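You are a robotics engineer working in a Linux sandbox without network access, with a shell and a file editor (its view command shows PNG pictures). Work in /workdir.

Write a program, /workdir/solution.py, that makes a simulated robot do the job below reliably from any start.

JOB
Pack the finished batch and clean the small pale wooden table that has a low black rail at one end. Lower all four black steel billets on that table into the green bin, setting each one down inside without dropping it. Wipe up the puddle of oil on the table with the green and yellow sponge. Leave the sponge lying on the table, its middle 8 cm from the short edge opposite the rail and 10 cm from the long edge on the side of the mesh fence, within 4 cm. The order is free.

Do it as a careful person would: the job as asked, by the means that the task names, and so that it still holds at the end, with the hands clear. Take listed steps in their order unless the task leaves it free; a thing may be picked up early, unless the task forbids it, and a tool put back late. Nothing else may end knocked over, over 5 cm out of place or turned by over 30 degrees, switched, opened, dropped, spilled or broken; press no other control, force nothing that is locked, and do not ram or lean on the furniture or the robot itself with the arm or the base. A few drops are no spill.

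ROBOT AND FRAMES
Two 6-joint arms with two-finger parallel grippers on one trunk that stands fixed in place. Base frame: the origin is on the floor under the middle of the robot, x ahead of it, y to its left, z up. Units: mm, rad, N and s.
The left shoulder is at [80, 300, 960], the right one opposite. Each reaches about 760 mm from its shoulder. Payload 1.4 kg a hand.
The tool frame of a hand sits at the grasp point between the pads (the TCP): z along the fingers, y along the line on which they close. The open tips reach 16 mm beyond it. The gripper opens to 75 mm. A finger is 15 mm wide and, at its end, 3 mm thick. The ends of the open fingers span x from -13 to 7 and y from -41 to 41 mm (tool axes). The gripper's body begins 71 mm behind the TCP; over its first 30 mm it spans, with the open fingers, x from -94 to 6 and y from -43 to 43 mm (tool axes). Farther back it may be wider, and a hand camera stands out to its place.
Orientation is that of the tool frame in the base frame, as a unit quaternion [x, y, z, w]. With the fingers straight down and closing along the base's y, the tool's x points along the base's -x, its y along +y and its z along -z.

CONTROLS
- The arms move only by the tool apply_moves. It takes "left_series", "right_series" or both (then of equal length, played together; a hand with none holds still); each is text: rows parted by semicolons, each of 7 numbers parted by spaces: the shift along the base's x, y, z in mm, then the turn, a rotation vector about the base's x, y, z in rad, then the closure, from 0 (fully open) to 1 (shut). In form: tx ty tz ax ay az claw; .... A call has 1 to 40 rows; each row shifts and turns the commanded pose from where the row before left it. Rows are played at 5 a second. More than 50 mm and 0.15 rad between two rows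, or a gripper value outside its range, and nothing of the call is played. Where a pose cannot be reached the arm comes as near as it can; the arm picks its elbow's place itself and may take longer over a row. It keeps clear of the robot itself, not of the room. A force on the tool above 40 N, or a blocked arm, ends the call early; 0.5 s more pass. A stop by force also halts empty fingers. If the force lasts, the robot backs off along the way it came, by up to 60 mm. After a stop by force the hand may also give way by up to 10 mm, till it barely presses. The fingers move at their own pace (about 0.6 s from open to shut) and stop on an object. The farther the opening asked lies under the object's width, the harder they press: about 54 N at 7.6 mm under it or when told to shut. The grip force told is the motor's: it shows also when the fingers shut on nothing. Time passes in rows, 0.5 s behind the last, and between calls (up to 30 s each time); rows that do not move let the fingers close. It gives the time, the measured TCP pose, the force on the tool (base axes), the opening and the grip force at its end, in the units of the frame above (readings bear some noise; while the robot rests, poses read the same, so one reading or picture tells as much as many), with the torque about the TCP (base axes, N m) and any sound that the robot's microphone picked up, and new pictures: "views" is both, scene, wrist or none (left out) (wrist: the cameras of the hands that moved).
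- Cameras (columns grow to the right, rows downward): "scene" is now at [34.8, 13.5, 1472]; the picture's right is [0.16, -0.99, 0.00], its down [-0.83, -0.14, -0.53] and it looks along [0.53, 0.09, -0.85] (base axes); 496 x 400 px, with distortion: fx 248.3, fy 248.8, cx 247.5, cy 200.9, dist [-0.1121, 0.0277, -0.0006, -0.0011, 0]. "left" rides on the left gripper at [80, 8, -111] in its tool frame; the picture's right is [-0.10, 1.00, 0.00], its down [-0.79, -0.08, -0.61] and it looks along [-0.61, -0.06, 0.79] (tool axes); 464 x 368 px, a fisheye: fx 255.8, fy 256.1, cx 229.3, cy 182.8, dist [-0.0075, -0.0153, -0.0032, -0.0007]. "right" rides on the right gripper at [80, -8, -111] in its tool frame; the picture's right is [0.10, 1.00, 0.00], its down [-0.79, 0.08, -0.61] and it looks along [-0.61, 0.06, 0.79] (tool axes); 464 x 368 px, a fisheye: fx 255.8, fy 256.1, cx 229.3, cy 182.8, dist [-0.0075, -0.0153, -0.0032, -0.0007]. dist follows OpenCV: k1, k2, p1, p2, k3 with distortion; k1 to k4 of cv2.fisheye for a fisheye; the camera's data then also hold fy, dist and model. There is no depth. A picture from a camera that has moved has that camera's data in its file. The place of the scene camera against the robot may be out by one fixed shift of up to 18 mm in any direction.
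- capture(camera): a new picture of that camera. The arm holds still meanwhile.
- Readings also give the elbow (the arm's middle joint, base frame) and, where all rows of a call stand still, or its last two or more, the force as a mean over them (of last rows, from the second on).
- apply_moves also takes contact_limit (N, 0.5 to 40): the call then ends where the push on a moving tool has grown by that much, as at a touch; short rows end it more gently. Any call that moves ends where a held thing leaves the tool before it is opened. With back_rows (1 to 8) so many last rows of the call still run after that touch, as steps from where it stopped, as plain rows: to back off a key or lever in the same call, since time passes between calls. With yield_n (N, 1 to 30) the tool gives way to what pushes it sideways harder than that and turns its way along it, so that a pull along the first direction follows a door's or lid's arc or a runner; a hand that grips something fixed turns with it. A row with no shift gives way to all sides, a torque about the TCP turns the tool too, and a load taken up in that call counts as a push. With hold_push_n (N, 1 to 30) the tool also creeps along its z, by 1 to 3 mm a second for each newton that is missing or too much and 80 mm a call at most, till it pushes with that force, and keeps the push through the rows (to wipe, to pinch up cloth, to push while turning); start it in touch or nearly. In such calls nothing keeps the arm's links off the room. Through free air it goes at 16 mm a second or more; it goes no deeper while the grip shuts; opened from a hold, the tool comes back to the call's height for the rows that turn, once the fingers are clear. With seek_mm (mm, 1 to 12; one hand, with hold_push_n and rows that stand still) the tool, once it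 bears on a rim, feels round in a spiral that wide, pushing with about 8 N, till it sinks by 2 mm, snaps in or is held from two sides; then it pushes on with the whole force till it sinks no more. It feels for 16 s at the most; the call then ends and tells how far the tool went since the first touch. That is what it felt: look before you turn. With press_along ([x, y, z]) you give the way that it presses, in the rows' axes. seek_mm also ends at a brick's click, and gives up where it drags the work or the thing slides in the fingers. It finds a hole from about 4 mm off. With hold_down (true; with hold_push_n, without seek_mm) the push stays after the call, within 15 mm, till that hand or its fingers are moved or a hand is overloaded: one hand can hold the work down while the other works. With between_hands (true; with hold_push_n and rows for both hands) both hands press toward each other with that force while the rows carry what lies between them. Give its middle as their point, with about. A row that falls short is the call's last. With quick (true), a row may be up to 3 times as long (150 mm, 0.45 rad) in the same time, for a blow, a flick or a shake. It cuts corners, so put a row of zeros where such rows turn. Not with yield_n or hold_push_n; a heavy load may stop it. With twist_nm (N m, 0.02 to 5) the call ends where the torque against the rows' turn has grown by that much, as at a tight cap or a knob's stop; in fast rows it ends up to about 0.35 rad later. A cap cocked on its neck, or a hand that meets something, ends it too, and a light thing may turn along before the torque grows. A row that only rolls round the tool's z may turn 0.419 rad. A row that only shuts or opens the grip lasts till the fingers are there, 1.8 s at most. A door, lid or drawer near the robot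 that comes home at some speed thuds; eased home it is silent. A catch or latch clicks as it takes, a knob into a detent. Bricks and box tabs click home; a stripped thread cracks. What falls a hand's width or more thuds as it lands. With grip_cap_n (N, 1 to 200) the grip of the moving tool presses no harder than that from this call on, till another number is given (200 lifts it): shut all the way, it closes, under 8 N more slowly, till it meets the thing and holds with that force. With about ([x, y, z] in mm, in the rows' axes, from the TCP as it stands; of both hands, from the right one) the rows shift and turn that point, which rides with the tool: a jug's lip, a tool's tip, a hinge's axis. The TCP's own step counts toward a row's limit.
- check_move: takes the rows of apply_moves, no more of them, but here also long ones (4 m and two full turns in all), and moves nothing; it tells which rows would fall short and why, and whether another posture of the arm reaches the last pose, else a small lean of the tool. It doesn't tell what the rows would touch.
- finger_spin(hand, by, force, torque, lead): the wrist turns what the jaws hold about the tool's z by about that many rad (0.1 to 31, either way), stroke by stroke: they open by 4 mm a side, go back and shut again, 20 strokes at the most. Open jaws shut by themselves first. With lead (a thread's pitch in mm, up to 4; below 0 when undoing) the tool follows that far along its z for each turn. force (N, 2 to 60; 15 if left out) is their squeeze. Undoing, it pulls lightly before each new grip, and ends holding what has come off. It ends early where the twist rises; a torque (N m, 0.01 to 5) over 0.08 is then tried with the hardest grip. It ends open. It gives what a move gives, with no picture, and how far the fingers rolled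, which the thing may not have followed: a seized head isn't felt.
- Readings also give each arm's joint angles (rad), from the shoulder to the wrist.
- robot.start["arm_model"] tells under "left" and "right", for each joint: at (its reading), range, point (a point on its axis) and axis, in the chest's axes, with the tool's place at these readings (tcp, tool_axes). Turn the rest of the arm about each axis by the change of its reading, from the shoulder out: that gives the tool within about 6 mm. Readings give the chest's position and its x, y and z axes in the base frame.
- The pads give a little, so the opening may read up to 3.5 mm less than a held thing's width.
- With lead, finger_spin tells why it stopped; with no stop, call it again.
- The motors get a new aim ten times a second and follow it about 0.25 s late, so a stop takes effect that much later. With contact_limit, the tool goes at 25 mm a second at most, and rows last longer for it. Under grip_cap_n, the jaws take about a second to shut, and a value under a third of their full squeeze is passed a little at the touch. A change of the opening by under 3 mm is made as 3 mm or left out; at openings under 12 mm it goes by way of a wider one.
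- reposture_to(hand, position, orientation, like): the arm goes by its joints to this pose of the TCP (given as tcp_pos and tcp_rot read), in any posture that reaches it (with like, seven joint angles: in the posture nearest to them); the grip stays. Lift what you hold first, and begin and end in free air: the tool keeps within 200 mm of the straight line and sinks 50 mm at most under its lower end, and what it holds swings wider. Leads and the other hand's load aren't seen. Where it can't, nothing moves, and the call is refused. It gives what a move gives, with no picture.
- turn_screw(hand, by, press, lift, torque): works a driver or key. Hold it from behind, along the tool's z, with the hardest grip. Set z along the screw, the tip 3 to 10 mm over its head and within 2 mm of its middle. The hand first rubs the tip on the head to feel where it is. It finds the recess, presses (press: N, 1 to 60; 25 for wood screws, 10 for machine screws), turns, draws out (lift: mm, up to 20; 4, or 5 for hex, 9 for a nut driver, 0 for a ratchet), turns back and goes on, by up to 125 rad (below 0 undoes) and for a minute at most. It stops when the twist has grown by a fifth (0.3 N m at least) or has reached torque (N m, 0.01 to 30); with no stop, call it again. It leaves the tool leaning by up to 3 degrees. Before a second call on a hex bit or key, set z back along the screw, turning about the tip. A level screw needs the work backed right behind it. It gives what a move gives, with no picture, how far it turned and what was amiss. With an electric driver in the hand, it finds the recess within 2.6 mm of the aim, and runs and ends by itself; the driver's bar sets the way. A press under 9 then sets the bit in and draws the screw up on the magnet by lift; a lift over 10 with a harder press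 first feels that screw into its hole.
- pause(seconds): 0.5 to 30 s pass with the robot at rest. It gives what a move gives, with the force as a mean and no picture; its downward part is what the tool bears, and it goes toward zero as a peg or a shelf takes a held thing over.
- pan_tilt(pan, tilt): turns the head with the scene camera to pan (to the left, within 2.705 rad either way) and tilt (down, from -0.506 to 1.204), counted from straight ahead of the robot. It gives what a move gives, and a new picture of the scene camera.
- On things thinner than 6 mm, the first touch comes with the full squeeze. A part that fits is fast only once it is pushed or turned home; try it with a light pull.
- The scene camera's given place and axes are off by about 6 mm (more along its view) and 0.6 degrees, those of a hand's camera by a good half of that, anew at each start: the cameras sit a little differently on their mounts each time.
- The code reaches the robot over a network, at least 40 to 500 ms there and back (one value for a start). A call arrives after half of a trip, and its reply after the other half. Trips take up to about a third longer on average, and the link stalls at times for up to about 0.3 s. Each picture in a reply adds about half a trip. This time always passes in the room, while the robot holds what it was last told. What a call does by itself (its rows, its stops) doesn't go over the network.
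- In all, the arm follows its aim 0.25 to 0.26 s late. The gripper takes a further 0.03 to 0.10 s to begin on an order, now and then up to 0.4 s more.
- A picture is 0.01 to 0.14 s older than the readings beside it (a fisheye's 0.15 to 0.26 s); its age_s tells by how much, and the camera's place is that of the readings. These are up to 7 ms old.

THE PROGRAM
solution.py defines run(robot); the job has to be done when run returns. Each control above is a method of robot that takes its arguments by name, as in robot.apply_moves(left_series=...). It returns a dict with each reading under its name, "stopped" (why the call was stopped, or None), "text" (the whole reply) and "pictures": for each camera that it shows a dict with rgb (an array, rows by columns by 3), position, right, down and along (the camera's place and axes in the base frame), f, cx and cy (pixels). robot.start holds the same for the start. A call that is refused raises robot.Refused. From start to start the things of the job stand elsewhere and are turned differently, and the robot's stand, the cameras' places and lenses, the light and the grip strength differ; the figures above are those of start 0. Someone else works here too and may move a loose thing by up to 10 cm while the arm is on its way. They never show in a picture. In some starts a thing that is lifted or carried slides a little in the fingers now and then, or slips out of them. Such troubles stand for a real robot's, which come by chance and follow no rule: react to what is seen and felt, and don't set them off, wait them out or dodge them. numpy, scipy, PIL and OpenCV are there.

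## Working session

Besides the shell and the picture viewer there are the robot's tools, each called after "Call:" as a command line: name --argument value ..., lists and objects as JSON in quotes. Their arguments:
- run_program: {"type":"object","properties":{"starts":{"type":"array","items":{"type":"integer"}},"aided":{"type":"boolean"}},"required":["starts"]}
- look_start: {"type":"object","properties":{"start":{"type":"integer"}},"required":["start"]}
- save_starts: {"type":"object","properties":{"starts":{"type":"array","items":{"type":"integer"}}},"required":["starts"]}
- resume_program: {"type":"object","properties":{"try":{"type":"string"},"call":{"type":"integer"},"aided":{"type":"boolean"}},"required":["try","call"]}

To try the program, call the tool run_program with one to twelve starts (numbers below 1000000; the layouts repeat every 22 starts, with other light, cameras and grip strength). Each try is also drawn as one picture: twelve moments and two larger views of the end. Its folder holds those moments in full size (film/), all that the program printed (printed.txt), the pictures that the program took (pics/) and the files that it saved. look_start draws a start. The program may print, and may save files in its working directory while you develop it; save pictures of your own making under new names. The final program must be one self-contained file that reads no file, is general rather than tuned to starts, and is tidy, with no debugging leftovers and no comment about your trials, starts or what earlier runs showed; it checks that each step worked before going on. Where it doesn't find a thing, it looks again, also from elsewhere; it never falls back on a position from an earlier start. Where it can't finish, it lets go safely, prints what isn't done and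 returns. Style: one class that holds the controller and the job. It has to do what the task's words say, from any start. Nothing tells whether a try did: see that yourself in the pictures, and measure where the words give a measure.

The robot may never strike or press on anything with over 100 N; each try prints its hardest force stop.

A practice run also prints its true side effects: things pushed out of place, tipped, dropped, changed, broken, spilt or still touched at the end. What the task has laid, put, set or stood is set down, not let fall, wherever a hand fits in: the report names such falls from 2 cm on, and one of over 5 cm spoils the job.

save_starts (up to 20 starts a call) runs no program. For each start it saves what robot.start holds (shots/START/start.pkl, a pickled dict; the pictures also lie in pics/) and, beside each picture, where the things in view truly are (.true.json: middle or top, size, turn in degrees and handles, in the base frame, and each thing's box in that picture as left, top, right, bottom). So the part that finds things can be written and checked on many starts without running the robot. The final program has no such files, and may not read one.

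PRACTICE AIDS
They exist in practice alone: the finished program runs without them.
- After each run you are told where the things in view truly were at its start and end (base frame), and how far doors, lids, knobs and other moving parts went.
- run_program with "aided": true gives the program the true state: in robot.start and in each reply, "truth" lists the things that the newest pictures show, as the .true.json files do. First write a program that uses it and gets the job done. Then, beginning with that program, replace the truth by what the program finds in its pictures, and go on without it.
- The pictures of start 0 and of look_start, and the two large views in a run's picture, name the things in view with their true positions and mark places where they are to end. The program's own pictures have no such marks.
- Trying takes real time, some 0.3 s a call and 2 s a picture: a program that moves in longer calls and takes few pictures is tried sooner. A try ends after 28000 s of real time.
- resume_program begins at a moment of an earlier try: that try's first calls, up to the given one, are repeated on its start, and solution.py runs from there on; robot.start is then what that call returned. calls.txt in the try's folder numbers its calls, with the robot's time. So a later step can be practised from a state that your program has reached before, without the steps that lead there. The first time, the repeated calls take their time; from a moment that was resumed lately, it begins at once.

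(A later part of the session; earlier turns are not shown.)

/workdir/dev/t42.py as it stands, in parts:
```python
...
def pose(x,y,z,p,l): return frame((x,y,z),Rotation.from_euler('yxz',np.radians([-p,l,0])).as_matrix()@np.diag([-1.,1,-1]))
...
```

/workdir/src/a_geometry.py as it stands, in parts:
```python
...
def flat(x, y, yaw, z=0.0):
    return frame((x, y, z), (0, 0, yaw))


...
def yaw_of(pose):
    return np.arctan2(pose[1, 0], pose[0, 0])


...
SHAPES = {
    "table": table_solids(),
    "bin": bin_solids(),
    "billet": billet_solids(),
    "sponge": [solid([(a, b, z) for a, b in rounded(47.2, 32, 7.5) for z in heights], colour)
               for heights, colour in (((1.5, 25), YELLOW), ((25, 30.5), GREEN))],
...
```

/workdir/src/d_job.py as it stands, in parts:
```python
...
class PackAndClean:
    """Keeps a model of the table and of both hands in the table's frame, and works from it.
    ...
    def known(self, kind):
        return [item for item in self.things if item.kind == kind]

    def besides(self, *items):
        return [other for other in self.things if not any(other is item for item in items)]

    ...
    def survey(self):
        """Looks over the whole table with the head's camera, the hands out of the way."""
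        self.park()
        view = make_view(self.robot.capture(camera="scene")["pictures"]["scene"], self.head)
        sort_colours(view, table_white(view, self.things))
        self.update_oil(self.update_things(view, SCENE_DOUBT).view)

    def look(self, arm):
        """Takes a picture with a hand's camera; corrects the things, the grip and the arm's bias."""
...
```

```bash
cd /workdir && cat src/e_plan.py src/f_work.py
```

```text
    # ------------------------------------------------------------ planning

    def ease(self, arm, places, grips, opening, things, margin=0.0):
        """The room (mm) that the hand has with a thing at each place in each grip.

        It counts the things around, the robot's trunk and the end of the arm's reach."""
        poses = (np.array(places)[:, None] @ np.linalg.inv(grips)).reshape(-1, 4, 4)
        lifted = poses.copy()
        lifted[:, 2, 3] = BIN_RIM
        angles, missing = self.postures(arm, np.r_[poses, lifted])
        ease = (40 * (angles[:, ELBOW] - 0.58) - 5 * missing).reshape(2, -1).min(0)
        ease -= 100 * self.backhanded(poses)
        rows = np.flatnonzero(ease > -1)
        if len(rows):
            points = hand_points(opening)
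            as_read = forward(arm, angles[rows])[0]
            trunk = (as_read[:, 0, :3] @ points.T).min(1) + as_read[:, 0, 3] - TRUNK_FRONT
            rooms = clearances(poses[rows], points, things) - margin
            ease[rows] = tightest(np.r_[rooms, [ease[rows], trunk]])
        return np.minimum(ease, 15).reshape(len(places), len(grips))

    def for_all_grips(self, kind, rating):
        """A rating for each arm and grip, where it makes no odds from which end the thing was taken."""
        return np.array([np.tile(rating(arm, grips_on(kind)[:len(PITCHES)])[0], 2) for arm in self.arms])

    def spread(self, item):
        """The opening at which a finger goes midway between a thing and whatever lies beside it."""
        _, width, height = SIZES[item.kind]
        flanks = list(product((-25, 0, 25), (-width / 2, width / 2), [height / 2]))
        room = clearances([item.pose], flanks, self.besides(item)).min()
        return min(width + max(room - 5, 7), SPREAD[item.kind])

    def taking(self, arm, item, grips):
        """The ease of taking a thing where it lies, for each lean of the hand and each grip.

        Only where nothing else will do does the hand lean, or a finger edge a loose neighbour aside."""
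        places = [tipped(item.pose, lean, 0) for lean in LEANS]
        clear, free = (self.ease(arm, places, grips, self.spread(item), self.besides(item, *ignored))
                       for ignored in ([], self.loose_billets() + self.known("sponge")))
        ease = np.maximum(clear, np.minimum(free, 4 + 0.2 * clear))
        return np.where(LEANS[:, None], np.minimum(ease, 2.55 + 0.01 * ease), ease)

    def picking(self, item):
        """The ease of taking a thing where it lies, for each arm and grip."""
        return np.array([self.taking(arm, item, grips_on(item.kind)).max(0) for arm in self.arms])

    def shifting(self, item, wish):
        """The ease of taking a thing and laying it near a wish, for each arm and grip."""
        laying = self.for_all_grips(item.kind, lambda arm, grips: self.laying(arm, item, wish, grips))
        return np.minimum(self.picking(item), laying)

    def berths(self):
        """Groups of places in the bin for the next billet, the best first, each with what it rests on."""
        container = self.known("bin")[0]
        corners = [container.pose @ flat(*(BERTH * signs), 0, BIN_FLOOR)
                   for signs in product((1, -1), (1, -1))]
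        for corner in sorted(corners, key=lambda pose: -carry(inverse(self.stand), pose[:3, 3])[0]):
            yield [(corner @ flat(x, y, 0), 0.4 * np.hypot(x, y))
                   for x, y in product((0, -4, 4), (0, -3, 3))], ()
        yield [(container.pose @ flat(x, y, 0, BIN_FLOOR), 0)
               for x, y in product(np.linspace(-54, 54, 7), np.linspace(-32, 32, 5))], ()
        for pair in combinations(filter(self.packed, self.things), 2):
            x, y, z = carry(inverse(pair[0].pose), pair[1].pose[:3, 3])
            if abs(x) < 25 and abs(y) < 65 and abs(z) < 10:
                yield [(pair[0].pose @ flat(x / 2 + shift, y / 2, 0, SIZES["billet"][2]), 0)
                       for shift in range(-15, 16, 5)], pair

    def berthing(self, arm, berth, grips, tilts=(0,)):
        """For each grip, the ease of the best place in a group of berths, and that place."""
        group, support = berth
        things = self.besides(*support)
        container = self.known("bin")[0]
        rooms = tightest(clearances([pose for pose, _ in group], block_points("billet"), things))
        options = []
        for (pose, cost), room in zip(group, rooms):
            inward = np.sign(pose[:3, 1] @ (pose[:3, 3] - container.pose[:3, 3]))
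            leans = np.radians((0,) if support else (0, 8, 12, 16)) * inward
            options += [(tipped(pose, lean, tilt) @ flat(0, 0, turn), room, cost + 15 * abs(tilt))
                        for lean, tilt, turn in product(leans, tilts, (0, np.pi)) if room > 1]
        if not options:
            return np.full(len(grips), -np.inf), [None] * len(grips)
        places, rooms, costs = map(np.array, zip(*options))
        ease = self.ease(arm, places, grips, RELEASE["billet"], things)
        ease = tightest(np.array(np.broadcast_arrays(ease, rooms[:, None]))) - costs[:, None]
        return ease.max(0), places[ease.argmax(0)]

    def entry(self, arm, place):
        """A berth, moved as far toward the bin's middle as leaves hand and billet most room at the rim."""
        def room(pose):
            return clearances([raised(pose, lift) for lift in range(70, 130, 10)], points, [container]).min()

        container = self.known("bin")[0]
        points = np.r_[carry(inverse(arm.grip), hand_points(GRIPPED["billet"])), block_points("billet")]
        inward = (container.pose - place)[:3, 3] * (1, 1, 0)
        return max((frame(share * inward) @ place for share in (0, 0.08, 0.16, 0.24)), key=room)

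    def free_places(self, item, wish):
        """The clear and dry places for a thing on the table that come nearest to a wish, and their costs."""
        xs, ys = (np.arange(at % 35, size, 35) for at, size in zip(wish[:2, 3], TABLE))
        places = np.array([flat(x, y, yaw_of(wish) + turn)
                           for x, y, turn in product(xs, ys, np.radians(np.arange(0, 360, 45)))])
        wet = (np.linalg.norm(places[:, None, :3, 3] - SPOTS[self.oil][::5], axis=2) < 65).any(1)
        places = places[over_table(places, 50) & ~wet]
        places = places[clearances(places, block_points(item.kind), self.besides(item)).min(0) > 10]
        distances = np.linalg.norm(places[:, :2, 3] - wish[:2, 3], axis=1)
        costs = 0.02 * distances + abs(places[:, :3, 0] @ wish[:3, 1])
        best = np.argsort(costs)[:120]
        return places[best], costs[best]

    def laying(self, arm, item, wish, grips):
        """For each grip, the merit of the best free place near a wish, and that place."""
        places, costs = self.free_places(item, wish)
        ease = self.ease(arm, places, grips, RELEASE[item.kind], self.besides(item))
        merit = np.where(ease > ENOUGH_ROOM, 10 + np.minimum(ease, 5) - costs[:, None], -np.inf)
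        return merit.max(0), places[merit.argmax(0)]

    def wiping(self, arm, grips):
        """For each grip, the ease of the best round over the largest patch of oil, and that round."""
        _, labels = cv2.connectedComponents(self.oil.astype(np.uint8))
        patch = SPOTS[labels == np.bincount(labels[self.oil]).argmax()]
        ways = list(product(np.radians(np.arange(0, 360, 15)), ((0, 0), (1, 0), (-1, 0), (0, 1), (0, -1))))
        rounds = np.array([round_over(patch, yaw, slide) for yaw, slide in ways])
        places, things = rounds.reshape(-1, 4, 4), self.besides(*self.known("sponge"))
        room = clearances(places, block_points("sponge"), things).min(0) - 100 * ~over_table(places, 15)
        ease = self.ease(arm, places, grips, GRIPPED["sponge"], things, WIPING_MARGIN)
        ease = np.minimum(ease, room[:, None] - WIPING_MARGIN).reshape(len(rounds), 4, len(grips)).min(1)
        ease *= np.array([0.2 if any(slide) else 1 for _, slide in ways])[:, None]
        return ease.max(0), rounds[ease.argmax(0)]

    def plan_billet(self, billets):
        """Arm, billet and grip for the next move, and a place on the table to grip it anew if need be."""
        grips = grips_on("billet")
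        picking = np.array([self.picking(item) for item in billets])
        for berth in self.berths():
            placing = self.for_all_grips("billet", lambda arm, half: self.berthing(arm, berth, half))
            if placing.max() < ENOUGH_ROOM:
                continue
            direct = np.minimum(picking - PICK_RESERVE, placing) + 0.01 * picking
            number, hand, grip = np.unravel_index(direct.argmax(), direct.shape)
            if direct.max() > max(ENOUGH_ROOM, placing.max() - 1):
                return self.arms[hand], billets[number], grips[grip], None
            for number in np.argsort(-direct.max((1, 2))):
                item = billets[number]
                wish = flat(*item.pose[:2, 3], yaw_of(self.known("bin")[0].pose))
                places, costs = self.free_places(item, wish)
                there = np.stack([self.ease(arm, places, grips, SPREAD["billet"], self.besides(item))
                                  for arm in self.arms], 1)
                first = np.minimum(there, picking[number])
                then = np.minimum(there - PICK_RESERVE, placing) + 0.01 * there
                staged = np.minimum(first.max((1, 2)) - PICK_RESERVE, then.max((1, 2)))
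                best = (staged + 0.2 * there[:, placing > placing.max() - 0.5].max(1) - costs).argmax()
                if staged[best] > max(ENOUGH_ROOM, direct.max() + 0.5):
                    same_hand = (then[best].max(1) == then[best].max())[:, None]
                    liking = np.minimum(first[best], AMPLE_ROOM) + 0.01 * first[best] + same_hand
                    hand, grip = np.unravel_index(liking.argmax(), liking.shape)
                    return self.arms[hand], item, grips[grip], places[best]
            if direct.max() > ENOUGH_ROOM:
                number, hand, grip = np.unravel_index(direct.argmax(), direct.shape)
                return self.arms[hand], billets[number], grips[grip], None
        raise RuntimeError("no billet can be brought to a free place in the bin")

    # ------------------------------------------------------------ handling things

    def pick(self, arm, item, grip):
        """Takes a thing in this grip and lifts it clear of the ground."""
        def goal(height):
            return raised(tipped(item.pose, lean, 0) @ inverse(grip), height)

        planned, lean = item.pose, LEANS[self.taking(arm, item, grip[None]).argmax()]
        if not any(arm is other for other in self.working):
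            self.overview(arm, *VIEWPOINT)
        arm.opening = min(self.spread(item) + 15 * abs(lean), SPREAD[item.kind])
        for height in (100, 35, 0):
            (self.travel if height == 100 else self.lower)(arm, goal(height))
            self.look(arm)
            if in_doubt(item, 0.3) or apart(item.pose, planned) > 12:
                raise RuntimeError(f"the {item.kind} is no longer where it was")
        self.settle(arm, goal(0))
        if abs(self.set_opening(arm, SQUEEZE[item.kind]) - GRIPPED[item.kind]) > 4 or not self.holding(arm):
            raise RuntimeError(f"the {item.kind} was not gripped")
        self.things = self.besides(item)
        lying = gap(grip, inverse(self.tcp(arm)) @ goal(0) @ grip)
        arm.load, arm.grip = item, nudged(grip, lying * (1, 0, 1, 0, 1, 0))
        self.lift(arm)

    def take(self, item, ease):
        """Picks a thing up with the arm and in the grip that have the most ease, and gives that arm."""
        if ease.max() < ENOUGH_ROOM:
            raise RuntimeError(f"the {item.kind} cannot be gripped where it lies")
        hand, grip = np.unravel_index(ease.argmax(), ease.shape)
        self.pick(self.arms[hand], item, grips_on(item.kind)[grip])
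        return self.arms[hand]

    def set_down(self, arm, ground, place, approach=(), level=0.0):
        """Lowers what the hand holds to a place in or on a thing, and lets go once it rests there."""
        def goal(pose):
            return ground.pose @ inverse(planned) @ pose @ inverse(arm.grip)

        planned, grip = ground.pose, arm.grip
        first, *stations = *approach, raised(place, 45), raised(place, 8)
        self.travel(arm, goal(first))
        for station in stations:
            self.look(arm)
            if in_doubt(ground, 0.4) or apart(ground.pose, planned) > 12:
                raise RuntimeError(f"the {ground.kind} is no longer where it was")
            if apart(arm.grip, grip) > 4:
                raise RuntimeError(f"the {arm.load.kind} has slid in the fingers")
            self.lower(arm, goal(station))
        self.go(arm, goal(raised(place, -3)), pace=5)
        self.go(arm, self.tcp(arm), bearing=-1.0)
        if abs(gap(goal(place), self.tcp(arm))[2]) > 8:
            raise RuntimeError(f"the {arm.load.kind} does not rest where it should")
        self.let_go(arm, level)

    def let_go(self, arm, height):
        item, arm.load = arm.load, None
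        self.things.append(thing(item.kind, flat(*item.pose[:2, 3], yaw_of(item.pose), height), (2, 3, 0.03)))
        self.set_opening(arm, RELEASE[item.kind])
        self.lift(arm)

    def stow(self, arm):
        """Sets the held billet down in the bin."""
        container = self.known("bin")[0]
        for berth in self.berths():
            (ease,), (place,) = self.berthing(arm, berth, arm.grip[None], np.radians((0, -5, 5)))
            if ease > ENOUGH_ROOM:
                entry, level = self.entry(arm, place), BIN_FLOOR + SIZES["billet"][2] * bool(berth[1])
                self.set_down(arm, container, place, (raised(entry, 145), raised(entry, 80)), level)
                return
        raise RuntimeError("the billet fits nowhere in this grip")

    def lay_down(self, arm, wish=None):
        """Sets what the hand holds down on the table, where it is wished or else close by."""
        wish = flat(*arm.load.pose[:2, 3], 0) if wish is None else wish
        (merit,), (place,) = self.laying(arm, arm.load, wish, arm.grip[None])
        if merit < 0:
            raise RuntimeError(f"there is no free place for the {arm.load.kind}")
        self.set_down(arm, self.things[0], place)

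    def let_down(self, arm):
        """Lowers what the hand holds to a free place on the table by feel alone, and lets go."""
        _, (place,) = self.laying(arm, arm.load, flat(*VIEWPOINT, 0), arm.grip[None])
        self.travel(arm, raised(place @ inverse(arm.grip), 40))
        height = np.inf
        while 10 < self.tcp(arm)[2, 3] < height - 4:
            height = self.tcp(arm)[2, 3]
            self.go(arm, raised(self.tcp(arm), -14), pace=5)
        self.let_go(arm, 0.0)

    def rub(self, arm):
        """Presses the held sponge on the table and takes it round and round across the oil."""
        (ease,), (corners,) = self.wiping(arm, arm.grip[None])
        if ease < ENOUGH_ROOM:
            raise RuntimeError("the oil cannot be reached in this grip")
        corners = list(corners @ inverse(arm.grip))
        self.travel(arm, raised(corners[0], 45))
        self.look(arm)
        self.lower(arm, raised(corners[0], 5))
        self.go(arm, corners[0], bearing=-WIPING_PUSH)
        for _ in range(WIPING_ROUNDS):
            self.go(arm, *corners[1:], corners[0], pace=12)
        self.lift(arm)

    # ------------------------------------------------------------ the job

    def loose_billets(self):
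        return [item for item in self.known("billet") if not self.packed(item)]

    def fallen_billets(self):
        return [item for item in self.things if item.fallen and self.packed(item)]

    def sponge_in_place(self):
        return any(np.linalg.norm(item.pose[:2, 3] - SPONGE_GOAL) < 15 for item in self.known("sponge"))

    def pack_billet(self):
        arm, item, grip, stage = self.plan_billet(self.loose_billets())
        self.pick(arm, item, grip)
        if stage is None:
            self.stow(arm)
        else:
            self.set_down(arm, self.things[0], stage)

    def retrieve_billet(self):
        """Takes a billet that has fallen into the bin back to the table, to pack it anew."""
        item, wish = self.fallen_billets()[0], flat(*VIEWPOINT, 0)
        self.lay_down(self.take(item, self.shifting(item, wish)), wish)

    def use_sponge(self):
        """Takes the sponge, wipes if there is oil and the grip allows, and lays it in its place."""
        if not self.known("sponge"):
            raise RuntimeError("the sponge is not in sight")
        sponge = self.known("sponge")[0]
        wish = flat(*SPONGE_GOAL, yaw_of(sponge.pose))
        ease = self.shifting(sponge, wish)
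        wiping = np.minimum(ease, self.for_all_grips("sponge", self.wiping) if self.oil.any() else 0)
        if wiping.max() > ENOUGH_ROOM:
            arm = self.take(sponge, np.minimum(wiping, AMPLE_ROOM) + 0.01 * ease)
            self.rub(arm)
            self.lay_down(arm, wish)
        else:
            self.lay_down(self.take(sponge, ease), flat(*SPONGE_GOAL, 0))
        self.survey()

    def chores(self):
        """The steps that are called for, the most urgent first, each with what is amiss."""
        if not self.things:
            return {self.find_the_table: "the table was not found, so nothing was packed or wiped"}
        if any(arm.load for arm in self.arms):
            return {self.recover: "the work was broken off, since a held thing cannot be set down safely"}
        unseen = [kind for kind in COUNTS if self.lacking(kind)] + ["oil"] * (not self.oil_found)
        amiss = {}
        if unseen or any(arm.white is None for arm in self.arms):
            amiss[self.search] = "not found: " + ", ".join(unseen or ["the hands' places"])
        if self.fallen_billets():
            amiss[self.retrieve_billet] = "a billet fell into the bin and was not set down anew"
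        if self.loose_billets():
            amiss[self.pack_billet] = f"{len(self.loose_billets())} of the billets still lie outside the bin"
        faults = ["oil is left on the table"] * bool(self.oil.any())
        faults += ["the sponge is not in its place"] * (not self.sponge_in_place())
        if faults:
            amiss[self.use_sponge] = " and ".join(faults)
        if self.working:
            amiss[self.survey] = "the hands are not clear of the table"
        return amiss

    def tried(self, step, *arguments):
        """Whether a step went through."""
        try:
            step(*arguments)
        except (RuntimeError, ValueError, self.robot.Refused) as setback:
            print(f"Setback: {setback}.")
            return False
        return True

    def recover(self):
        """Frees the hand in the best way that works, and looks at how things stand."""
        for arm in self.working:
            stows = [self.stow] * 2 if arm.load and arm.load.kind == "billet" else []
            for way in stows + [self.lay_down] * 2 + [self.let_down] * 2:
                if arm.load and self.tcp(arm)[2, 3] < TRAVEL_HEIGHT - 45:
                    self.tried(self.lift, arm)
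                if arm.load:
                    self.tried(way, arm)
            if not arm.load:
                arm.bearing = 0.0
                self.tried(self.loosen, arm)
        if self.things and not any(arm.load for arm in self.arms):
            self.tried(self.survey)

    def work(self):
        """Does what is called for till nothing is left, or till what is left has often been tried in vain."""
        attempts = Counter()
        while True:
            progress = sum(map(self.packed, self.things))
            step = next((step for step in self.chores() if attempts[step, progress] < PATIENCE), None)
            if step is None:
                break
            attempts[step, progress] += 1
            if not self.tried(step):
                self.recover()
        self.tried(self.park)
        for fault in self.chores().values():
            print(f"Not done: {fault}.")
```

```bash
cd /workdir && cat dev/hooks.py dev/e8.py dev/e13.py dev/t44.py dev/lib.py dev/st.py; ls runs | tail -30
```

```text
# ===================== dev hooks
import pickle, time as _time
np.set_printoptions(precision=1, suppress=True, linewidth=170)
ORIGIN = None
LOG = []
STATES = {}
OUT = []
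LAST = []
def note(*a):
    OUT.append(' '.join(str(x) for x in a))
def _draw(view, things, S=1.5):
    im=(255*(view.lens['rgb'][...,::-1]/255.)**.6).astype('uint8').copy()
    im[view.clear<.5]=im[view.clear<.5]//4*3
    im=cv2.resize(im,None,fx=S,fy=S,interpolation=cv2.INTER_CUBIC)
    e=outlines(view,things); m=match(view,e,3) if len(e.point) else []
    for p,d in zip(e.pixel,m):
        c=(255,0,255) if np.isnan(d) else (0,0,255) if abs(d)<1.5 else (0,255,255)
        cv2.circle(im,tuple(np.int32(((p+.5)*S-.5)*8)),6,c,-1,cv2.LINE_AA,3)
    return im
class Spy:
    def __init__(s, robot):
        s._r=robot; s.start=robot.start; s.Refused=robot.Refused; s.n=0; s.truth=robot.start.get('truth'); LOG.append(('start',{},robot.start))
    def __getattr__(s, name):
        f=getattr(s._r,name)
        def call(**k):
            r=f(**k); s.n+=1; LOG.append((name,k,r))
            if r.get('truth'): s.truth=r['truth']
            if r.get('stopped'): note('   !! call',s.n,'stopped:',r['stopped'])
            return r
        return call
def ang(T):
    return np.degrees(Rotation.from_matrix(T[:3,:3]@np.diag([-1.,1,-1])).as_euler('yxz'))*(-1,1,1)
_rest=PackAndClean.rest; PackAndClean.rest=lambda s,a:None
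_look=PackAndClean.look; _go=PackAndClean.go; _upd=PackAndClean.update_things
def upd(self,view,cd,held=()):
    fit=_upd(self,view,cd,held); LAST[:]=[fit]; cv2.imwrite('v%03d.jpg'%self.robot.n,_draw(fit.view,fit.things)); return fit
def look(self, arm):
    import copy as _c
    _rest(self,arm)
    STATES[self.robot.n+1]=_c.deepcopy((arm.name,{k:(v if k!='reading' else {a:b for a,b in v.items() if a!='pictures'}) for k,v in vars(self).items() if k!='robot' and not callable(v)}),{id(v):v for v in SHAPES.values()})
    b=self.tcp(arm); t0=_time.process_time(); vw=_look(self,arm); fit=LAST[0]; a=self.tcp(arm); g=gap(b,a)
    note('%3d look %s'%(self.robot.n,arm.name[0]),a[:3,3],ang(a),'d',g[:3],np.degrees(g[3:]),'sd',np.sqrt(np.diag(fit.camera_doubt))[:3],
         ' '.join('%s%d/%d'%(t.kind[:3],t.shown,100*t.seen) for t in fit.things if t.shown>1),'%.1fs'%(_time.process_time()-t0))
    if arm.load:
        p=arm.load.pose; note('      load',p[:3,3],np.degrees(Rotation.from_matrix(p[:3,:3]).as_euler('xyz')),'pad',carry(inverse(arm.grip),PAD_MIDDLE),true_load(self,arm))
    return vw
def go(self, arm, *goals, **k):
    try: _go(self,arm,*goals,**k)
    finally:
        g=gap(goals[-1],self.tcp(arm)); r=self.reading
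        note('%3d go %s'%(self.robot.n,arm.name[0]),goals[-1][:3,3],ang(goals[-1]),'off',g[:3],np.degrees(g[3:]),'F',np.array(r[arm.name+'_contact_force']),'op',r[arm.name+'_opening'],'el %.2f'%self.angles(arm)[2],'t',r['time'])
PackAndClean.look=look; PackAndClean.go=go; PackAndClean.update_things=upd
def finish():
    open('notes.txt','w').write('\n'.join(OUT)+'\n'); pickle.dump(LOG,open('log.pkl','wb')); pickle.dump(STATES,open('states.pkl','wb'))
def truths(job):
    return [(t['name'][-6:],t['centre'],t.get('yaw'),t.get('tilt')) for t in job.robot.truth or [] if t['name'] in('ground steel billet','pass bin','sponge')]
def parts(j,a,things=None):
    T=j.tcp(a)[None]; th=things or j.known('bin'); op=j.reading[a.name+'_opening']; F=finger_solids(op)
    out=[('tip',[F[0],F[2]]),('fbase',[F[1],F[3]])]+list(zip(('body','motor','wrist','stalk','cam'),[[h] for h in HAND]))
    b=j.known('bin')[0]; L=inverse(b.pose)@T[0]
    return 'inbin %s %s '%(L[:3,3],ang(L))+' '.join('%s %.1f'%(n,clearances(T,surface(s,1),th).min()) for n,s in out)+' | bin %s %.1f'%(b.pose[:2,3],np.degrees(yaw_of(b.pose)))
def brief(j):
    return ' '.join('%s(%d,%d,%d|%s,%s)'%(n[-3:],c[0]-O_(j)[0],c[1]-O_(j)[1],c[2]-720,None if y is None else round(y-90),t) for n,c,y,t in truths(j))
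def O_(j): return (294,-235.6) if any(t['name']=='billet table' and t['top'][0]>480 for t in j.robot.start.get('truth') or []) else (244,-185.6)
def _wrap(name,before=None,after=None):
    f=getattr(PackAndClean,name,None)
    if not f: return
    def g(self,*a,**k):
        if before: before(self,*a,**k)
        t0=_time.process_time()
        try: r=f(self,*a,**k)
        except Exception as e:
            note('  !! %s raised: %r'%(name,e)); raise
        if after: after(self,r,_time.process_time()-t0,*a,**k)
        return r
    setattr(PackAndClean,name,g)
_wrap('plan_billet',after=lambda s,r,t,*a: note('PLAN',r[0].name,r[1].pose[:2,3],ang(r[1].pose@inverse(r[2])),'stage',None if r[3] is None else (r[3][:2,3],round(np.degrees(yaw_of(r[3])))),'%.1fs'%t))
_wrap('set_down',before=lambda s,arm,g,p,*a: note('SET',g.kind,p[:3,3],np.degrees(Rotation.from_matrix(p[:3,:3]).as_euler('xyz'))))
_wrap('let_go',before=lambda s,arm,*a: note('LETGO',parts(s,arm)),after=lambda s,*a: note('  truth',brief(s),'\n  model',' '.join('%s(%d,%d,%d|%d)'%(t.kind[:3],*t.pose[:3,3],np.degrees(yaw_of(t.pose))) for t in s.things[1:])))
def model(s): return ' '.join('%s(%d,%d,%d|%d)'%(t.kind[:3],*t.pose[:3,3],np.degrees(yaw_of(t.pose))) for t in s.things[1:])
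for _n in ('pick','stow','lay_down','let_down','rub','search','use_sponge','pack_billet','retrieve_billet','recover','find_the_table'): _wrap(_n,before=lambda s,*a,_n=_n: note('>>',_n))
_wrap('survey',after=lambda s,*a: note('SURVEY',s.robot.n,'oil',s.oil.sum(),' '.join('%s%d/%d'%(t.kind[:3],t.shown,100*t.seen) for t in s.things),'\n  truth',brief(s),'\n  model',model(s)))

def true_load(j,arm):
    T=[t for t in truths(j) if (t[0]=='billet')==(arm.load.kind=='billet') and t[0]!='ss bin']
    if not T: return ''
    m=carry(arm.load.pose,(0,0,SIZES[arm.load.kind][2]/2)); d=[np.array(t[1])-(*O_(j),720)-m for t in T]; k=np.argmin(np.linalg.norm(d,axis=1))
    return 'true-model %s tilt %s'%(d[k],T[k][3])
_reach=PackAndClean.in_reach
def in_reach(self,arm,steps):
    ok=_reach(self,arm,steps)
    if not ok: note('   ?? check',self.robot.n,LOG[-1][2]['text'][:170])
    return ok
PackAndClean.in_reach=in_reach
def run(robot):
    j=PackAndClean(Spy(robot))
    try: j.work()
    finally: finish()

_sd=PackAndClean.set_down; FORCED=[0]
def set_down(self,arm,ground,place,approach=(),level=0.0):
    if (approach or FORCED[0]) and FORCED[0]<5:
        FORCED[0]+=1
        if approach: self.travel(arm,approach[0]@inverse(arm.grip))
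        raise RuntimeError('forced by the test')
    return _sd(self,arm,ground,place,approach,level)
PackAndClean.set_down=set_down
exec(open('/workdir/dev/lib.py').read())
import copy as C
if len(sys.argv)>1 and sys.argv[1]=='old': SHAPES['billet']=SHAPES['billet'][:1]
PackAndClean.rest=lambda s,a:None
O=np.array([244,-185.6,720]); T=[]
for run,ns in (('030_start120',(67,71,77,81,85,89,93,97,101,129,134,159,171,175,180,184,188,192)),('029_start113',(149,153,157,162,166,170,173,177))):
    L=pickle.load(open(f'runs/{run}/log.pkl','rb')); S=pickle.load(open(f'runs/{run}/states.pkl','rb'))
    for n in ns:
        if n not in S: continue
        name,d=C.deepcopy(S[n]); j=PackAndClean(Record(start=L[0][2],capture=lambda camera:L[n][2])); vars(j).update(d)
        arm=[a for a in j.arms if a.name==name][0]
        for t in j.things+([arm.load] if arm.load else []): t.solids=SHAPES[t.kind]
        tr=[t for t in L[n][2]['truth'] if t['name']=='ground steel billet']
        rng=np.random.default_rng(n)
        odd=[t for t in tr if abs((t['yaw']-90+180)%360-180)>20 or abs(t['centre'][2]-736)>8 or abs(t['centre'][1]+40)<12]
        if not arm.load:
            if not odd: continue
            t=odd[0]; c=np.array(t['centre'])-O
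            it=min(j.known('billet'),key=lambda b:np.linalg.norm(b.pose[:2,3]-c[:2]))
            if np.linalg.norm(it.pose[:2,3]-c[:2])>20: continue
            it.pose=flat(*(c[:2]+rng.normal(size=2)*2),np.radians(t['yaw']-90)); it.doubt=np.diag([4,9,.0009])
        v=j.look(arm)
        if arm.load:
            m=carry(arm.load.pose,(0,0,16.3)); t=min(tr,key=lambda t:np.linalg.norm(np.array(t['centre'])-O-m)); h=thing('billet',arm.load.pose,(1,1,.015),(0,2,4),held=True)
            f=align(v,j.things+[h],STEADY,(3,)).things[-1]
            print(run,n,'held err',np.array(t['centre'])-O-m,'seen %d/%d'%(f.shown,100*f.seen)); T.append(draw(v,j.things+[h],1.2))
        else:
            print(run,n,'err',c[:2]-it.pose[:2,3],'yaw %.0f/%.0f'%(np.degrees(yaw_of(it.pose)),t['yaw']-90),'seen %d/%d'%(it.shown,100*it.seen))
            if n in (85,93,97,175): T.append(draw(v,j.things,1.2))
mont([t[:330,100:460] for t in T[:10]],cols=5)
import sys, pickle, json, glob
sys.path.insert(0,'/workdir/dev')
from mont import mont
exec(''.join(open(f).read() for f in sorted(glob.glob('/workdir/src/[a-z]_*.py'))))
np.set_printoptions(precision=1,suppress=True,linewidth=170)
def draw(view,things,S=2,window=3,gamma=.6):
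    im=(255*(view.lens['rgb'][...,::-1]/255.)**gamma).astype('uint8').copy()
    im[view.clear<.5]//=2
    im=cv2.resize(im,None,fx=S,fy=S,interpolation=cv2.INTER_CUBIC)
    e=outlines(view,things); m=match(view,e,window)
    for p,d in zip(e.pixel,m):
        c=(255,0,255) if np.isnan(d) else (0,0,255) if abs(d)<1.5 else (0,255,255)
        cv2.circle(im,tuple(np.int32(((p+.5)*S-.5)*8)),7,c,-1,cv2.LINE_AA,3)
    return im
def truth_things(T,origin,doubt=(.3,.3,.002)):
    out=[thing('table',np.eye(4),(0,0,0))]
    for o in T:
        k={'ground steel billet':'billet','pass bin':'bin','sponge':'sponge'}.get(o['name'])
        if k:
            c=np.array(o['centre'])-origin
            out.append(thing(k,flat(c[0],c[1],np.radians(90 if k=='sponge' else o['yaw']-90),0),doubt))
    return out
def table_probe(view):
    g=np.array([(x,y,0) for x in np.arange(10,TABLE[0],15) for y in np.arange(10,TABLE[1],15)])
    return project(view,g)
exec(open('/workdir/dev/lib.py').read())
import time
def state(run,n):
    L=pickle.load(open(f'runs/{run}/log.pkl','rb')); S=pickle.load(open(f'runs/{run}/states.pkl','rb'))
    k=max(k for k in S if k<=n); name,d=S[k]
    j=PackAndClean(Record(start=L[0][2])); vars(j).update(d); j.L=L; j.k=k
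    for t in j.things: t.solids=SHAPES[t.kind]; t.fallen=getattr(t,"fallen",False)
    j.oil=j.oil[:len(SPOTS)]
    return j
025_start101
025_start102
025_start103
025_start104
025_start105
025_start106
025_start107
025_start108
025_start109
025_start110
025_start111
026_start112
026_start113
026_start114
026_start115
026_start116
026_start117
026_start118
026_start119
026_start120
026_start121
026_start131
026_start153
027_start120
028_start153
029_start113
029_start120
029_start153
030_start113
030_start120
```

```bash
cd /workdir && cat dev/t30.py; echo ------; cat dev/t32.py; echo -----; cat dev/mont.py; grep -n "SURVEY\|PLAN\|Setback\|raised" runs/030_start120/notes.txt | head -60
```

```text
exec(open('/workdir/dev/st.py').read())
import glob
for run in sorted(glob.glob('runs/01[679]*')):
    L=pickle.load(open(run+'/log.pkl','rb')); r=[r for n,k,r in L if n=='pan_tilt'][0]
    j=PackAndClean(Record(start=L[0][2],pan_tilt=lambda **k:r,Refused=KeyError)); j.working=[]
    t=time.time(); j.find_the_table()
    print(run[5:],inverse(j.stand)[:3,3],'%.1f'%np.degrees(yaw_of(j.stand)),' '.join('%s(%d,%d|%d)%d'%(t.kind[:3],*t.pose[:2,3],np.degrees(yaw_of(t.pose)),100*t.seen) for t in j.things),j.oil.sum(),SPOTS[j.oil].mean(0)[:2])
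------
exec(open('/workdir/dev/st.py').read())
import copy as C
def ang(T): return np.degrees(Rotation.from_matrix(T[:3,:3]@np.diag([-1.,1,-1])).as_euler('yxz'))*(-1,1,1)
class Stop(Exception): pass
def full(kind):
    x,y,z=SIZES[kind]/2
    return surface([box((-x,x),(-y,y),(10,20),DARK)],1)
def shove(j,item,rng):
    for _ in range(200):
        d=rng.uniform(40,100); a=rng.uniform(0,2*np.pi)
        p=flat(*(item.pose[:2,3]+d*np.array([np.cos(a),np.sin(a)])),yaw_of(item.pose)+rng.uniform(-.25,.25))
        pts=carry(p,full(item.kind))
        if (pts[:,:2]<-8).any() or (pts[:,:2]>TABLE+8).any(): continue
        g=clearances([p],full(item.kind),j.besides(item)).min()
        if g>2: item.pose=p; return g
def play(j,rng,when,log):
    def pick(arm,item,grip):
        if when[0]==0:
            when[0]-=1; g=shove(j,item,rng); log.append('MOVED %s %s %d gap %.0f'%(item.kind,item.pose[:2,3].round(),np.degrees(yaw_of(item.pose)),g or -1)); raise Stop
        when[0]-=1
        lean=LEANS[j.taking(arm,item,grip[None]).argmax()]; e=j.ease(arm,[tipped(item.pose,lean,0)],grip[None],j.spread(item),j.besides(item))[0,0]
        if lean: log.append('lean%.0f'%np.degrees(lean))
        log.append('%s%d(%.0f/%.0f)'%(arm.name[0],ang(item.pose@inverse(grip))[0].round(),e,j.spread(item)))
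        j.things=j.besides(item); arm.load,arm.grip=item,grip
    def set_down(arm,ground,place,ap=(),level=0.):
        if ap: log.append('e%.0f'%np.linalg.norm(ap[0][:2,3]-place[:2,3]))
        p=place; it,arm.load=arm.load,None
        j.things.append(thing(it.kind,flat(*p[:2,3],yaw_of(p),level))); log.append('>'+ground.kind[0]+('^' if level>10 else ''))
    def rub(arm):
        (e,),(c,)=j.wiping(arm,arm.grip[None]); log.append('rub%.1f'%e)
        if e<ENOUGH_ROOM: raise RuntimeError('rub')
        j.oil[:]=False
    j.pick=pick; j.set_down=set_down; j.rub=rub; j.survey=lambda:None; j.working=[]; j.recover=lambda:None
    def tried(step,*a):
        try: step(*a); return True
        except Stop: return True
        except RuntimeError as e: log.append('!'+str(e)[:25]); return False
    j.tried=tried
    for n in range(11):
        ch=list(j.chores())
        if not ch: return True
        if not any(tried(s) for s in ch) or sum(x[0]=='!' for x in log)>0: return False
    return False
if __name__=='__main__':
    lo,hi=map(int,sys.argv[1:3]); sp=len(sys.argv)>3
    for seed in range(lo,hi):
        rng=np.random.default_rng(seed)
        j=state('021_start43' if seed%8==7 else '021_start24',20)
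        if sp:
            b=j.known('bin')[0]
            for it,s in zip(j.known('billet'),product((1,-1),(1,-1))): it.pose=b.pose@flat(*(BERTH*s),0,4)
        else:
            j.use_sponge=lambda:None; j.oil[:]=False; j.sponge_in_place=lambda:True
        log=[]; t=time.time(); ok=play(j,rng,[0 if sp else rng.integers(0,6)],log)
        print(seed,'ok' if ok else 'FAIL',' '.join(log),'%.0fs'%(time.time()-t),flush=True)
-----
import cv2, numpy as np
def mont(ims, out='/workdir/dev/m0.png', cols=4):
    ims=list(ims); h,w=ims[0].shape[:2]; ims=[cv2.resize(i,(w,h)) for i in ims]
    while len(ims)%cols: ims.append(np.zeros_like(ims[0]))
    cv2.imwrite(out,np.vstack([np.hstack(ims[i:i+cols]) for i in range(0,len(ims),cols)]))
15:PLAN right [ 77.3 145.1] [16.   0.   0.2] stage (array([ 77.3, 145.1]), 135) 2.6s
42:PLAN left [ 77.4 144.8] [ 28.    0.  -45.1] stage None 1.8s
52:  !! pick raised: RuntimeError('the billet is no longer where it was')
53:  !! pack_billet raised: RuntimeError('the billet is no longer where it was')
56:SURVEY 81 oil 477 tab69/99 bin97/86 spo27/96 bil18/99 bil18/99 bil11/99 bil18/94 
60:PLAN left [108.8 134.3] [ 28.    0.  -43.3] stage None 1.7s
70:  !! pick raised: RuntimeError('the billet is no longer where it was')
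71:  !! pack_billet raised: RuntimeError('the billet is no longer where it was')
74:SURVEY 101 oil 474 tab69/99 bin97/87 spo27/99 bil18/99 bil18/99 bil11/99 bil18/96 
78:PLAN left [110.5 133.2] [ 28.    0.  -43.3] stage None 1.7s
84:  !! pick raised: RuntimeError('the billet is no longer where it was')
85:  !! pack_billet raised: RuntimeError('the billet is no longer where it was')
88:SURVEY 113 oil 480 tab69/99 bin97/88 spo27/97 bil18/99 bil18/99 bil11/99 bil18/81 
92:PLAN left [102.5 139.4] [ 28.    0.  -44.7] stage None 1.7s
107:  !! stow raised: RuntimeError('forced by the test')
108:  !! pack_billet raised: RuntimeError('forced by the test')
112:  !! stow raised: RuntimeError('forced by the test')
115:  !! stow raised: RuntimeError('forced by the test')
117:  !! lay_down raised: RuntimeError('forced by the test')
119:  !! lay_down raised: RuntimeError('forced by the test')
132:SURVEY 159 oil 481 tab69/99 bin97/87 spo27/95 bil18/99 bil18/99 bil11/99 bil18/70 
136:PLAN left [101.2 140.4] [28.   0.  -0.7] stage None 2.1s
154:  !! set_down raised: RuntimeError('the billet has slid in the fingers')
155:  !! stow raised: RuntimeError('the billet has slid in the fingers')
156:  !! pack_billet raised: RuntimeError('the billet has slid in the fingers')
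174:  !! set_down raised: RuntimeError('the billet does not rest where it should')
175:  !! stow raised: RuntimeError('the billet does not rest where it should')
194:  !! set_down raised: RuntimeError('the billet does not rest where it should')
195:  !! stow raised: RuntimeError('the billet does not rest where it should')
214:SURVEY 255 oil 471 tab68/96 bin89/95 spo27/74 bil18/99 bil18/93 bil11/93 bil17/81 
258:SURVEY 316 oil 0 tab69/99 bin89/95 bil18/99 bil18/99 bil11/99 bil17/82 spo30/92 
289:SURVEY 357 oil 0 tab69/99 bin89/94 bil18/99 bil18/99 bil11/99 bil17/83 spo27/89 
320:SURVEY 398 oil 0 tab69/99 bin89/95 bil18/99 bil18/99 bil11/99 bil17/83 spo27/87 
351:SURVEY 439 oil 0 tab69/99 bin89/93 bil18/99 bil18/99 bil11/99 bil17/83 spo27/90 
384:SURVEY 484 oil 0 tab69/99 bin89/96 bil18/99 bil18/99 bil11/99 bil17/83 spo27/91 
418:SURVEY 531 oil 0 tab69/99 bin89/95 bil18/99 bil18/99 bil11/99 bil17/83 spo27/89 
```

```bash
cd /workdir && cat > dev/t45.py <<'EOF'
exec(open('/workdir/dev/lib.py').read())
import copy as C
PackAndClean.rest=lambda s,a:None
O=np.array([244,-185.6,720])
run='030_start120'
L=pickle.load(open(f'runs/{run}/log.pkl','rb')); S=pickle.load(open(f'runs/{run}/states.pkl','rb'))
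def st(n):
    k=max(k for k in S if k<=n)
    name,d=C.deepcopy(S[k]); j=PackAndClean(Record(start=L[0][2],capture=lambda camera:L[n][2])); vars(j).update(d)
    arm=[a for a in j.arms if a.name==name][0]
    for t in j.things+([arm.load] if arm.load else []): t.solids=SHAPES[t.kind]
    return j,arm
for n in range(55,125):
    if L[n][0]!='capture': continue
    cam=L[n][1]['camera']
    tr=[t for t in L[n][2]['truth'] if t['name']=='ground steel billet' and abs((t['yaw']-90+180)%360-180)>20]
    if not tr: continue
    t=tr[0]; c=np.array(t['centre'])-O; ty=t['yaw']-90
    out=[]
    for mode in ('right','flipped','missing'):
        j,arm=st(n)
        if arm.load: break
        it=min(j.known('billet'),key=lambda b:np.linalg.norm(b.pose[:2,3]-c[:2]))
        if mode=='missing': j.things=j.besides(it)
        else:
            it.pose=flat(*(c[:2]+(1,-1)),np.radians(ty+180*(mode=='flipped'))); it.doubt=np.diag([4,9,.0009])
        if cam=='scene': j.working=[]; j.survey()
        else: j.look(arm)
        if len(j.known('billet'))<4: out.append(mode+': lost'); continue
        it=min(j.known('billet'),key=lambda b:np.linalg.norm(b.pose[:2,3]-c[:2]))
        out.append('%s: err %s yaw %.0f seen %d/%d'%(mode,c[:2]-it.pose[:2,3],(np.degrees(yaw_of(it.pose))-ty+180)%360-180,it.shown,100*it.seen))
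    print(n,cam,' | '.join(out))
EOF
python dev/t45.py
```

```text
61 right right: err [ 0.3 -1. ] yaw -0 seen 67/87 | flipped: err [ 0.5 -1.2] yaw -0 seen 66/89 | missing: err [ 0.4 -1.3] yaw -0 seen 67/89
67 left right: err [-0.3 -0.8] yaw 1 seen 52/97 | flipped: err [-0.2 -0.9] yaw 1 seen 52/97 | missing: err [-0.2 -0.8] yaw 1 seen 52/97
71 left right: err [ 0.1 -0.2] yaw 0 seen 60/97 | flipped: err [ 0.2 -0.4] yaw 0 seen 59/98 | missing: lost
77 left right: err [ 0.5 -0.5] yaw 0 seen 69/99 | flipped: err [-0.4  0.4] yaw -180 seen 57/41 | missing: lost
81 scene right: err [-1.  -0.1] yaw 0 seen 18/98 | flipped: err [-1.4 -0. ] yaw -180 seen 18/85 | missing: err [-0.1 -1.2] yaw 1 seen 18/98
85 left right: err [-0.4 -0.9] yaw 1 seen 50/93 | flipped: err [-0.3 -1.1] yaw 1 seen 50/91 | missing: err [-0.2 -1. ] yaw 1 seen 50/91
89 left right: err [-0.1 -0.2] yaw 0 seen 58/94 | flipped: err [-0.4  0.1] yaw -180 seen 56/69 | missing: lost
93 left right: err [ 0.5 -0.5] yaw 0 seen 82/85 | flipped: err [-0.2  0.2] yaw 180 seen 71/47 | missing: lost
97 left right: err [ 1.5 -0.8] yaw 0 seen 69/90 | flipped: err [-0.2  0.7] yaw -180 seen 58/36 | missing: lost
101 scene right: err [-0.9 -0.1] yaw 0 seen 18/98 | flipped: err [-1.5  0.2] yaw -180 seen 18/83 | missing: err [ 0.  -1.2] yaw 1 seen 18/98
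105 left right: err [-0.3 -1. ] yaw 1 seen 50/92 | flipped: err [ 0.5 -2.9] yaw -179 seen 50/75 | missing: err [-0.1 -1.1] yaw 1 seen 50/89
109 left right: err [ 0.1 -0.3] yaw 0 seen 58/92 | flipped: err [-0.4  0.3] yaw -180 seen 56/68 | missing: err [ 0.1 -0.4] yaw 0 seen 58/92
113 scene right: err [-1.  -0.2] yaw 0 seen 18/98 | flipped: err [-1.7 -0. ] yaw 180 seen 18/85 | missing: err [-0.1 -1.3] yaw 1 seen 18/98
117 left right: err [-0.4 -0.8] yaw 1 seen 50/87 | flipped: err [-0. -3.] yaw -179 seen 49/74 | missing: err [-0.3 -1. ] yaw 1 seen 50/87
121 left right: err [ 0.3 -0.4] yaw 0 seen 67/91 | flipped: err [-0.6  0.4] yaw -180 seen 65/57 | missing: lost
```

```bash
cd /workdir && python dev/t30.py 2>&1 | head -40
```

```text
016_start21 [ 297.9 -241.1  733.4] 0.2 tab(0,0|0)99 bin(289,264|0)91 spo(215,76|89)89 bil(73,219|0)99 bil(77,143|0)99 bil(76,68|0)99 bil(64,326|1)99 479 [346.1  85.4]
016_start4 [ 246.9 -181.9  734.5] 0.2 tab(0,0|0)99 bin(287,263|0)92 spo(215,76|89)98 bil(72,220|0)99 bil(63,328|1)99 bil(77,144|0)99 bil(76,68|0)99 439 [344.8  86. ]
016_start5 [ 246.6 -191.6  736.1] 0.4 tab(0,0|0)99 bin(288,262|0)89 spo(215,75|89)99 bil(72,219|0)99 bil(75,67|0)99 bil(77,144|0)99 bil(63,327|0)99 508 [345.3  85.7]
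016_start6 [ 236.8 -188.9  720.9] -0.3 tab(0,0|0)99 bin(288,262|0)91 spo(215,75|89)98 bil(73,219|0)99 bil(76,68|0)99 bil(78,143|0)99 bil(65,328|1)99 492 [345.5  85.1]
017_start10 [ 248.5 -178.9  712.1] 0.3 tab(0,0|0)99 bin(287,263|0)87 spo(216,75|89)99 bil(63,328|0)99 bil(72,219|0)99 bil(75,67|0)99 bil(77,143|0)99 500 [345.4  85.3]
017_start11 [ 238.6 -174.5  734.4] 0.2 tab(0,0|0)99 bin(287,262|0)91 spo(215,75|89)99 bil(76,67|0)99 bil(63,328|0)99 bil(73,219|0)99 bil(77,143|0)99 513 [344.9  85.6]
017_start12 [ 236.4 -189.3  732.5] -0.3 tab(0,0|0)99 bin(288,263|0)88 spo(216,75|89)99 bil(76,67|0)99 bil(73,220|0)99 bil(78,144|0)99 bil(64,328|0)99 487 [345.1  84.9]
017_start13 [ 232.8 -186.3  723.1] -0.3 tab(0,0|0)99 bin(288,262|0)94 spo(216,75|89)99 bil(73,220|0)99 bil(65,329|1)99 bil(78,144|0)99 bil(76,68|0)99 464 [345.   85.7]
017_start6 [ 236.8 -188.9  720.9] -0.3 tab(0,0|0)99 bin(289,262|0)91 spo(215,75|89)98 bil(73,219|0)99 bil(76,68|0)99 bil(64,328|0)99 bil(78,143|0)99 496 [345.5  84.7]
017_start7 [ 229.1 -185.2  732.2] 0.6 tab(0,0|0)99 bin(287,264|0)89 spo(216,76|89)99 bil(72,220|0)99 bil(63,328|1)99 bil(78,144|0)99 bil(77,68|0)99 479 [345.6  86.4]
017_start8 [ 242.7 -187.6  735.1] -0.2 tab(0,0|0)99 bin(286,263|0)88 spo(215,76|89)96 bil(72,220|0)99 bil(63,328|1)99 bil(77,144|0)99 bil(76,68|0)99 456 [344.7  86. ]
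017_start9 [ 249.6 -173.3  729.1] 0.9 tab(0,0|0)99 bin(287,264|0)93 spo(215,75|90)95 bil(73,220|0)99 bil(76,68|0)99 bil(63,327|1)99 bil(78,144|0)99 437 [344.8  86.2]
019_start14 [ 252.  -189.7  738. ] 0.8 tab(0,0|0)99 bin(287,263|0)88 spo(216,76|89)98 bil(73,219|0)99 bil(77,68|0)99 bil(63,327|0)99 bil(78,143|0)99 455 [346.  86.]
019_start15 [ 257.3 -176.   732.2] 0.0 tab(0,0|0)99 bin(287,262|0)92 spo(215,75|89)98 bil(72,219|0)99 bil(75,68|0)99 bil(63,328|0)99 bil(77,143|0)99 477 [344.8  85.1]
019_start16 [ 248.2 -169.7  725.6] -0.7 tab(0,0|0)99 bin(288,262|0)95 spo(216,75|89)99 bil(73,219|0)99 bil(64,328|1)99 bil(76,67|0)99 bil(78,144|0)99 467 [345.   85.2]
019_start17 [ 252.3 -191.3  732.2] 0.4 tab(0,0|0)99 bin(288,263|0)91 spo(216,75|89)99 bil(73,219|0)99 bil(76,68|0)99 bil(64,328|1)99 bil(77,144|0)99 486 [345.5  85. ]
019_start18 [ 242.3 -181.7  737.7] 0.2 tab(0,0|0)99 bin(287,263|0)91 spo(215,76|89)98 bil(72,220|0)99 bil(76,68|0)99 bil(63,327|1)99 bil(78,144|0)99 444 [344.3  86. ]
019_start19 [ 244.7 -184.7  723.8] 0.4 tab(0,0|0)99 bin(287,262|0)95 spo(215,76|89)99 bil(63,328|0)99 bil(76,68|0)99 bil(77,144|0)99 bil(73,220|0)99 470 [345.4  85.8]
019_start20 [ 238.5 -181.1  733.1] -0.1 tab(0,0|0)99 bin(287,263|0)92 spo(216,76|89)99 bil(72,220|0)99 bil(64,328|1)99 bil(76,68|0)99 bil(78,144|0)99 494 [345.1  85.7]
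019_start22 [ 242.5 -186.2  728.2] -0.1 tab(0,0|0)99 bin(288,263|0)89 spo(215,75|89)99 bil(72,220|0)99 bil(77,144|0)99 bil(64,328|0)99 bil(76,68|0)99 494 [345.7  85. ]
019_start23 [ 236.2 -172.   732.4] 0.7 tab(0,0|0)99 bin(288,263|0)94 spo(215,75|89)99 bil(73,219|0)99 bil(64,328|0)99 bil(75,67|0)99 bil(77,144|0)99 489 [344.   85.1]
019_start43 [ 293.7 -234.6  747.2] -0.0 tab(0,0|0)96 bin(288,263|0)92 spo(215,76|89)99 bil(75,67|0)99 bil(77,143|0)99 bil(72,219|0)99 bil(63,327|0)99 522 [345.7  85.5]
```

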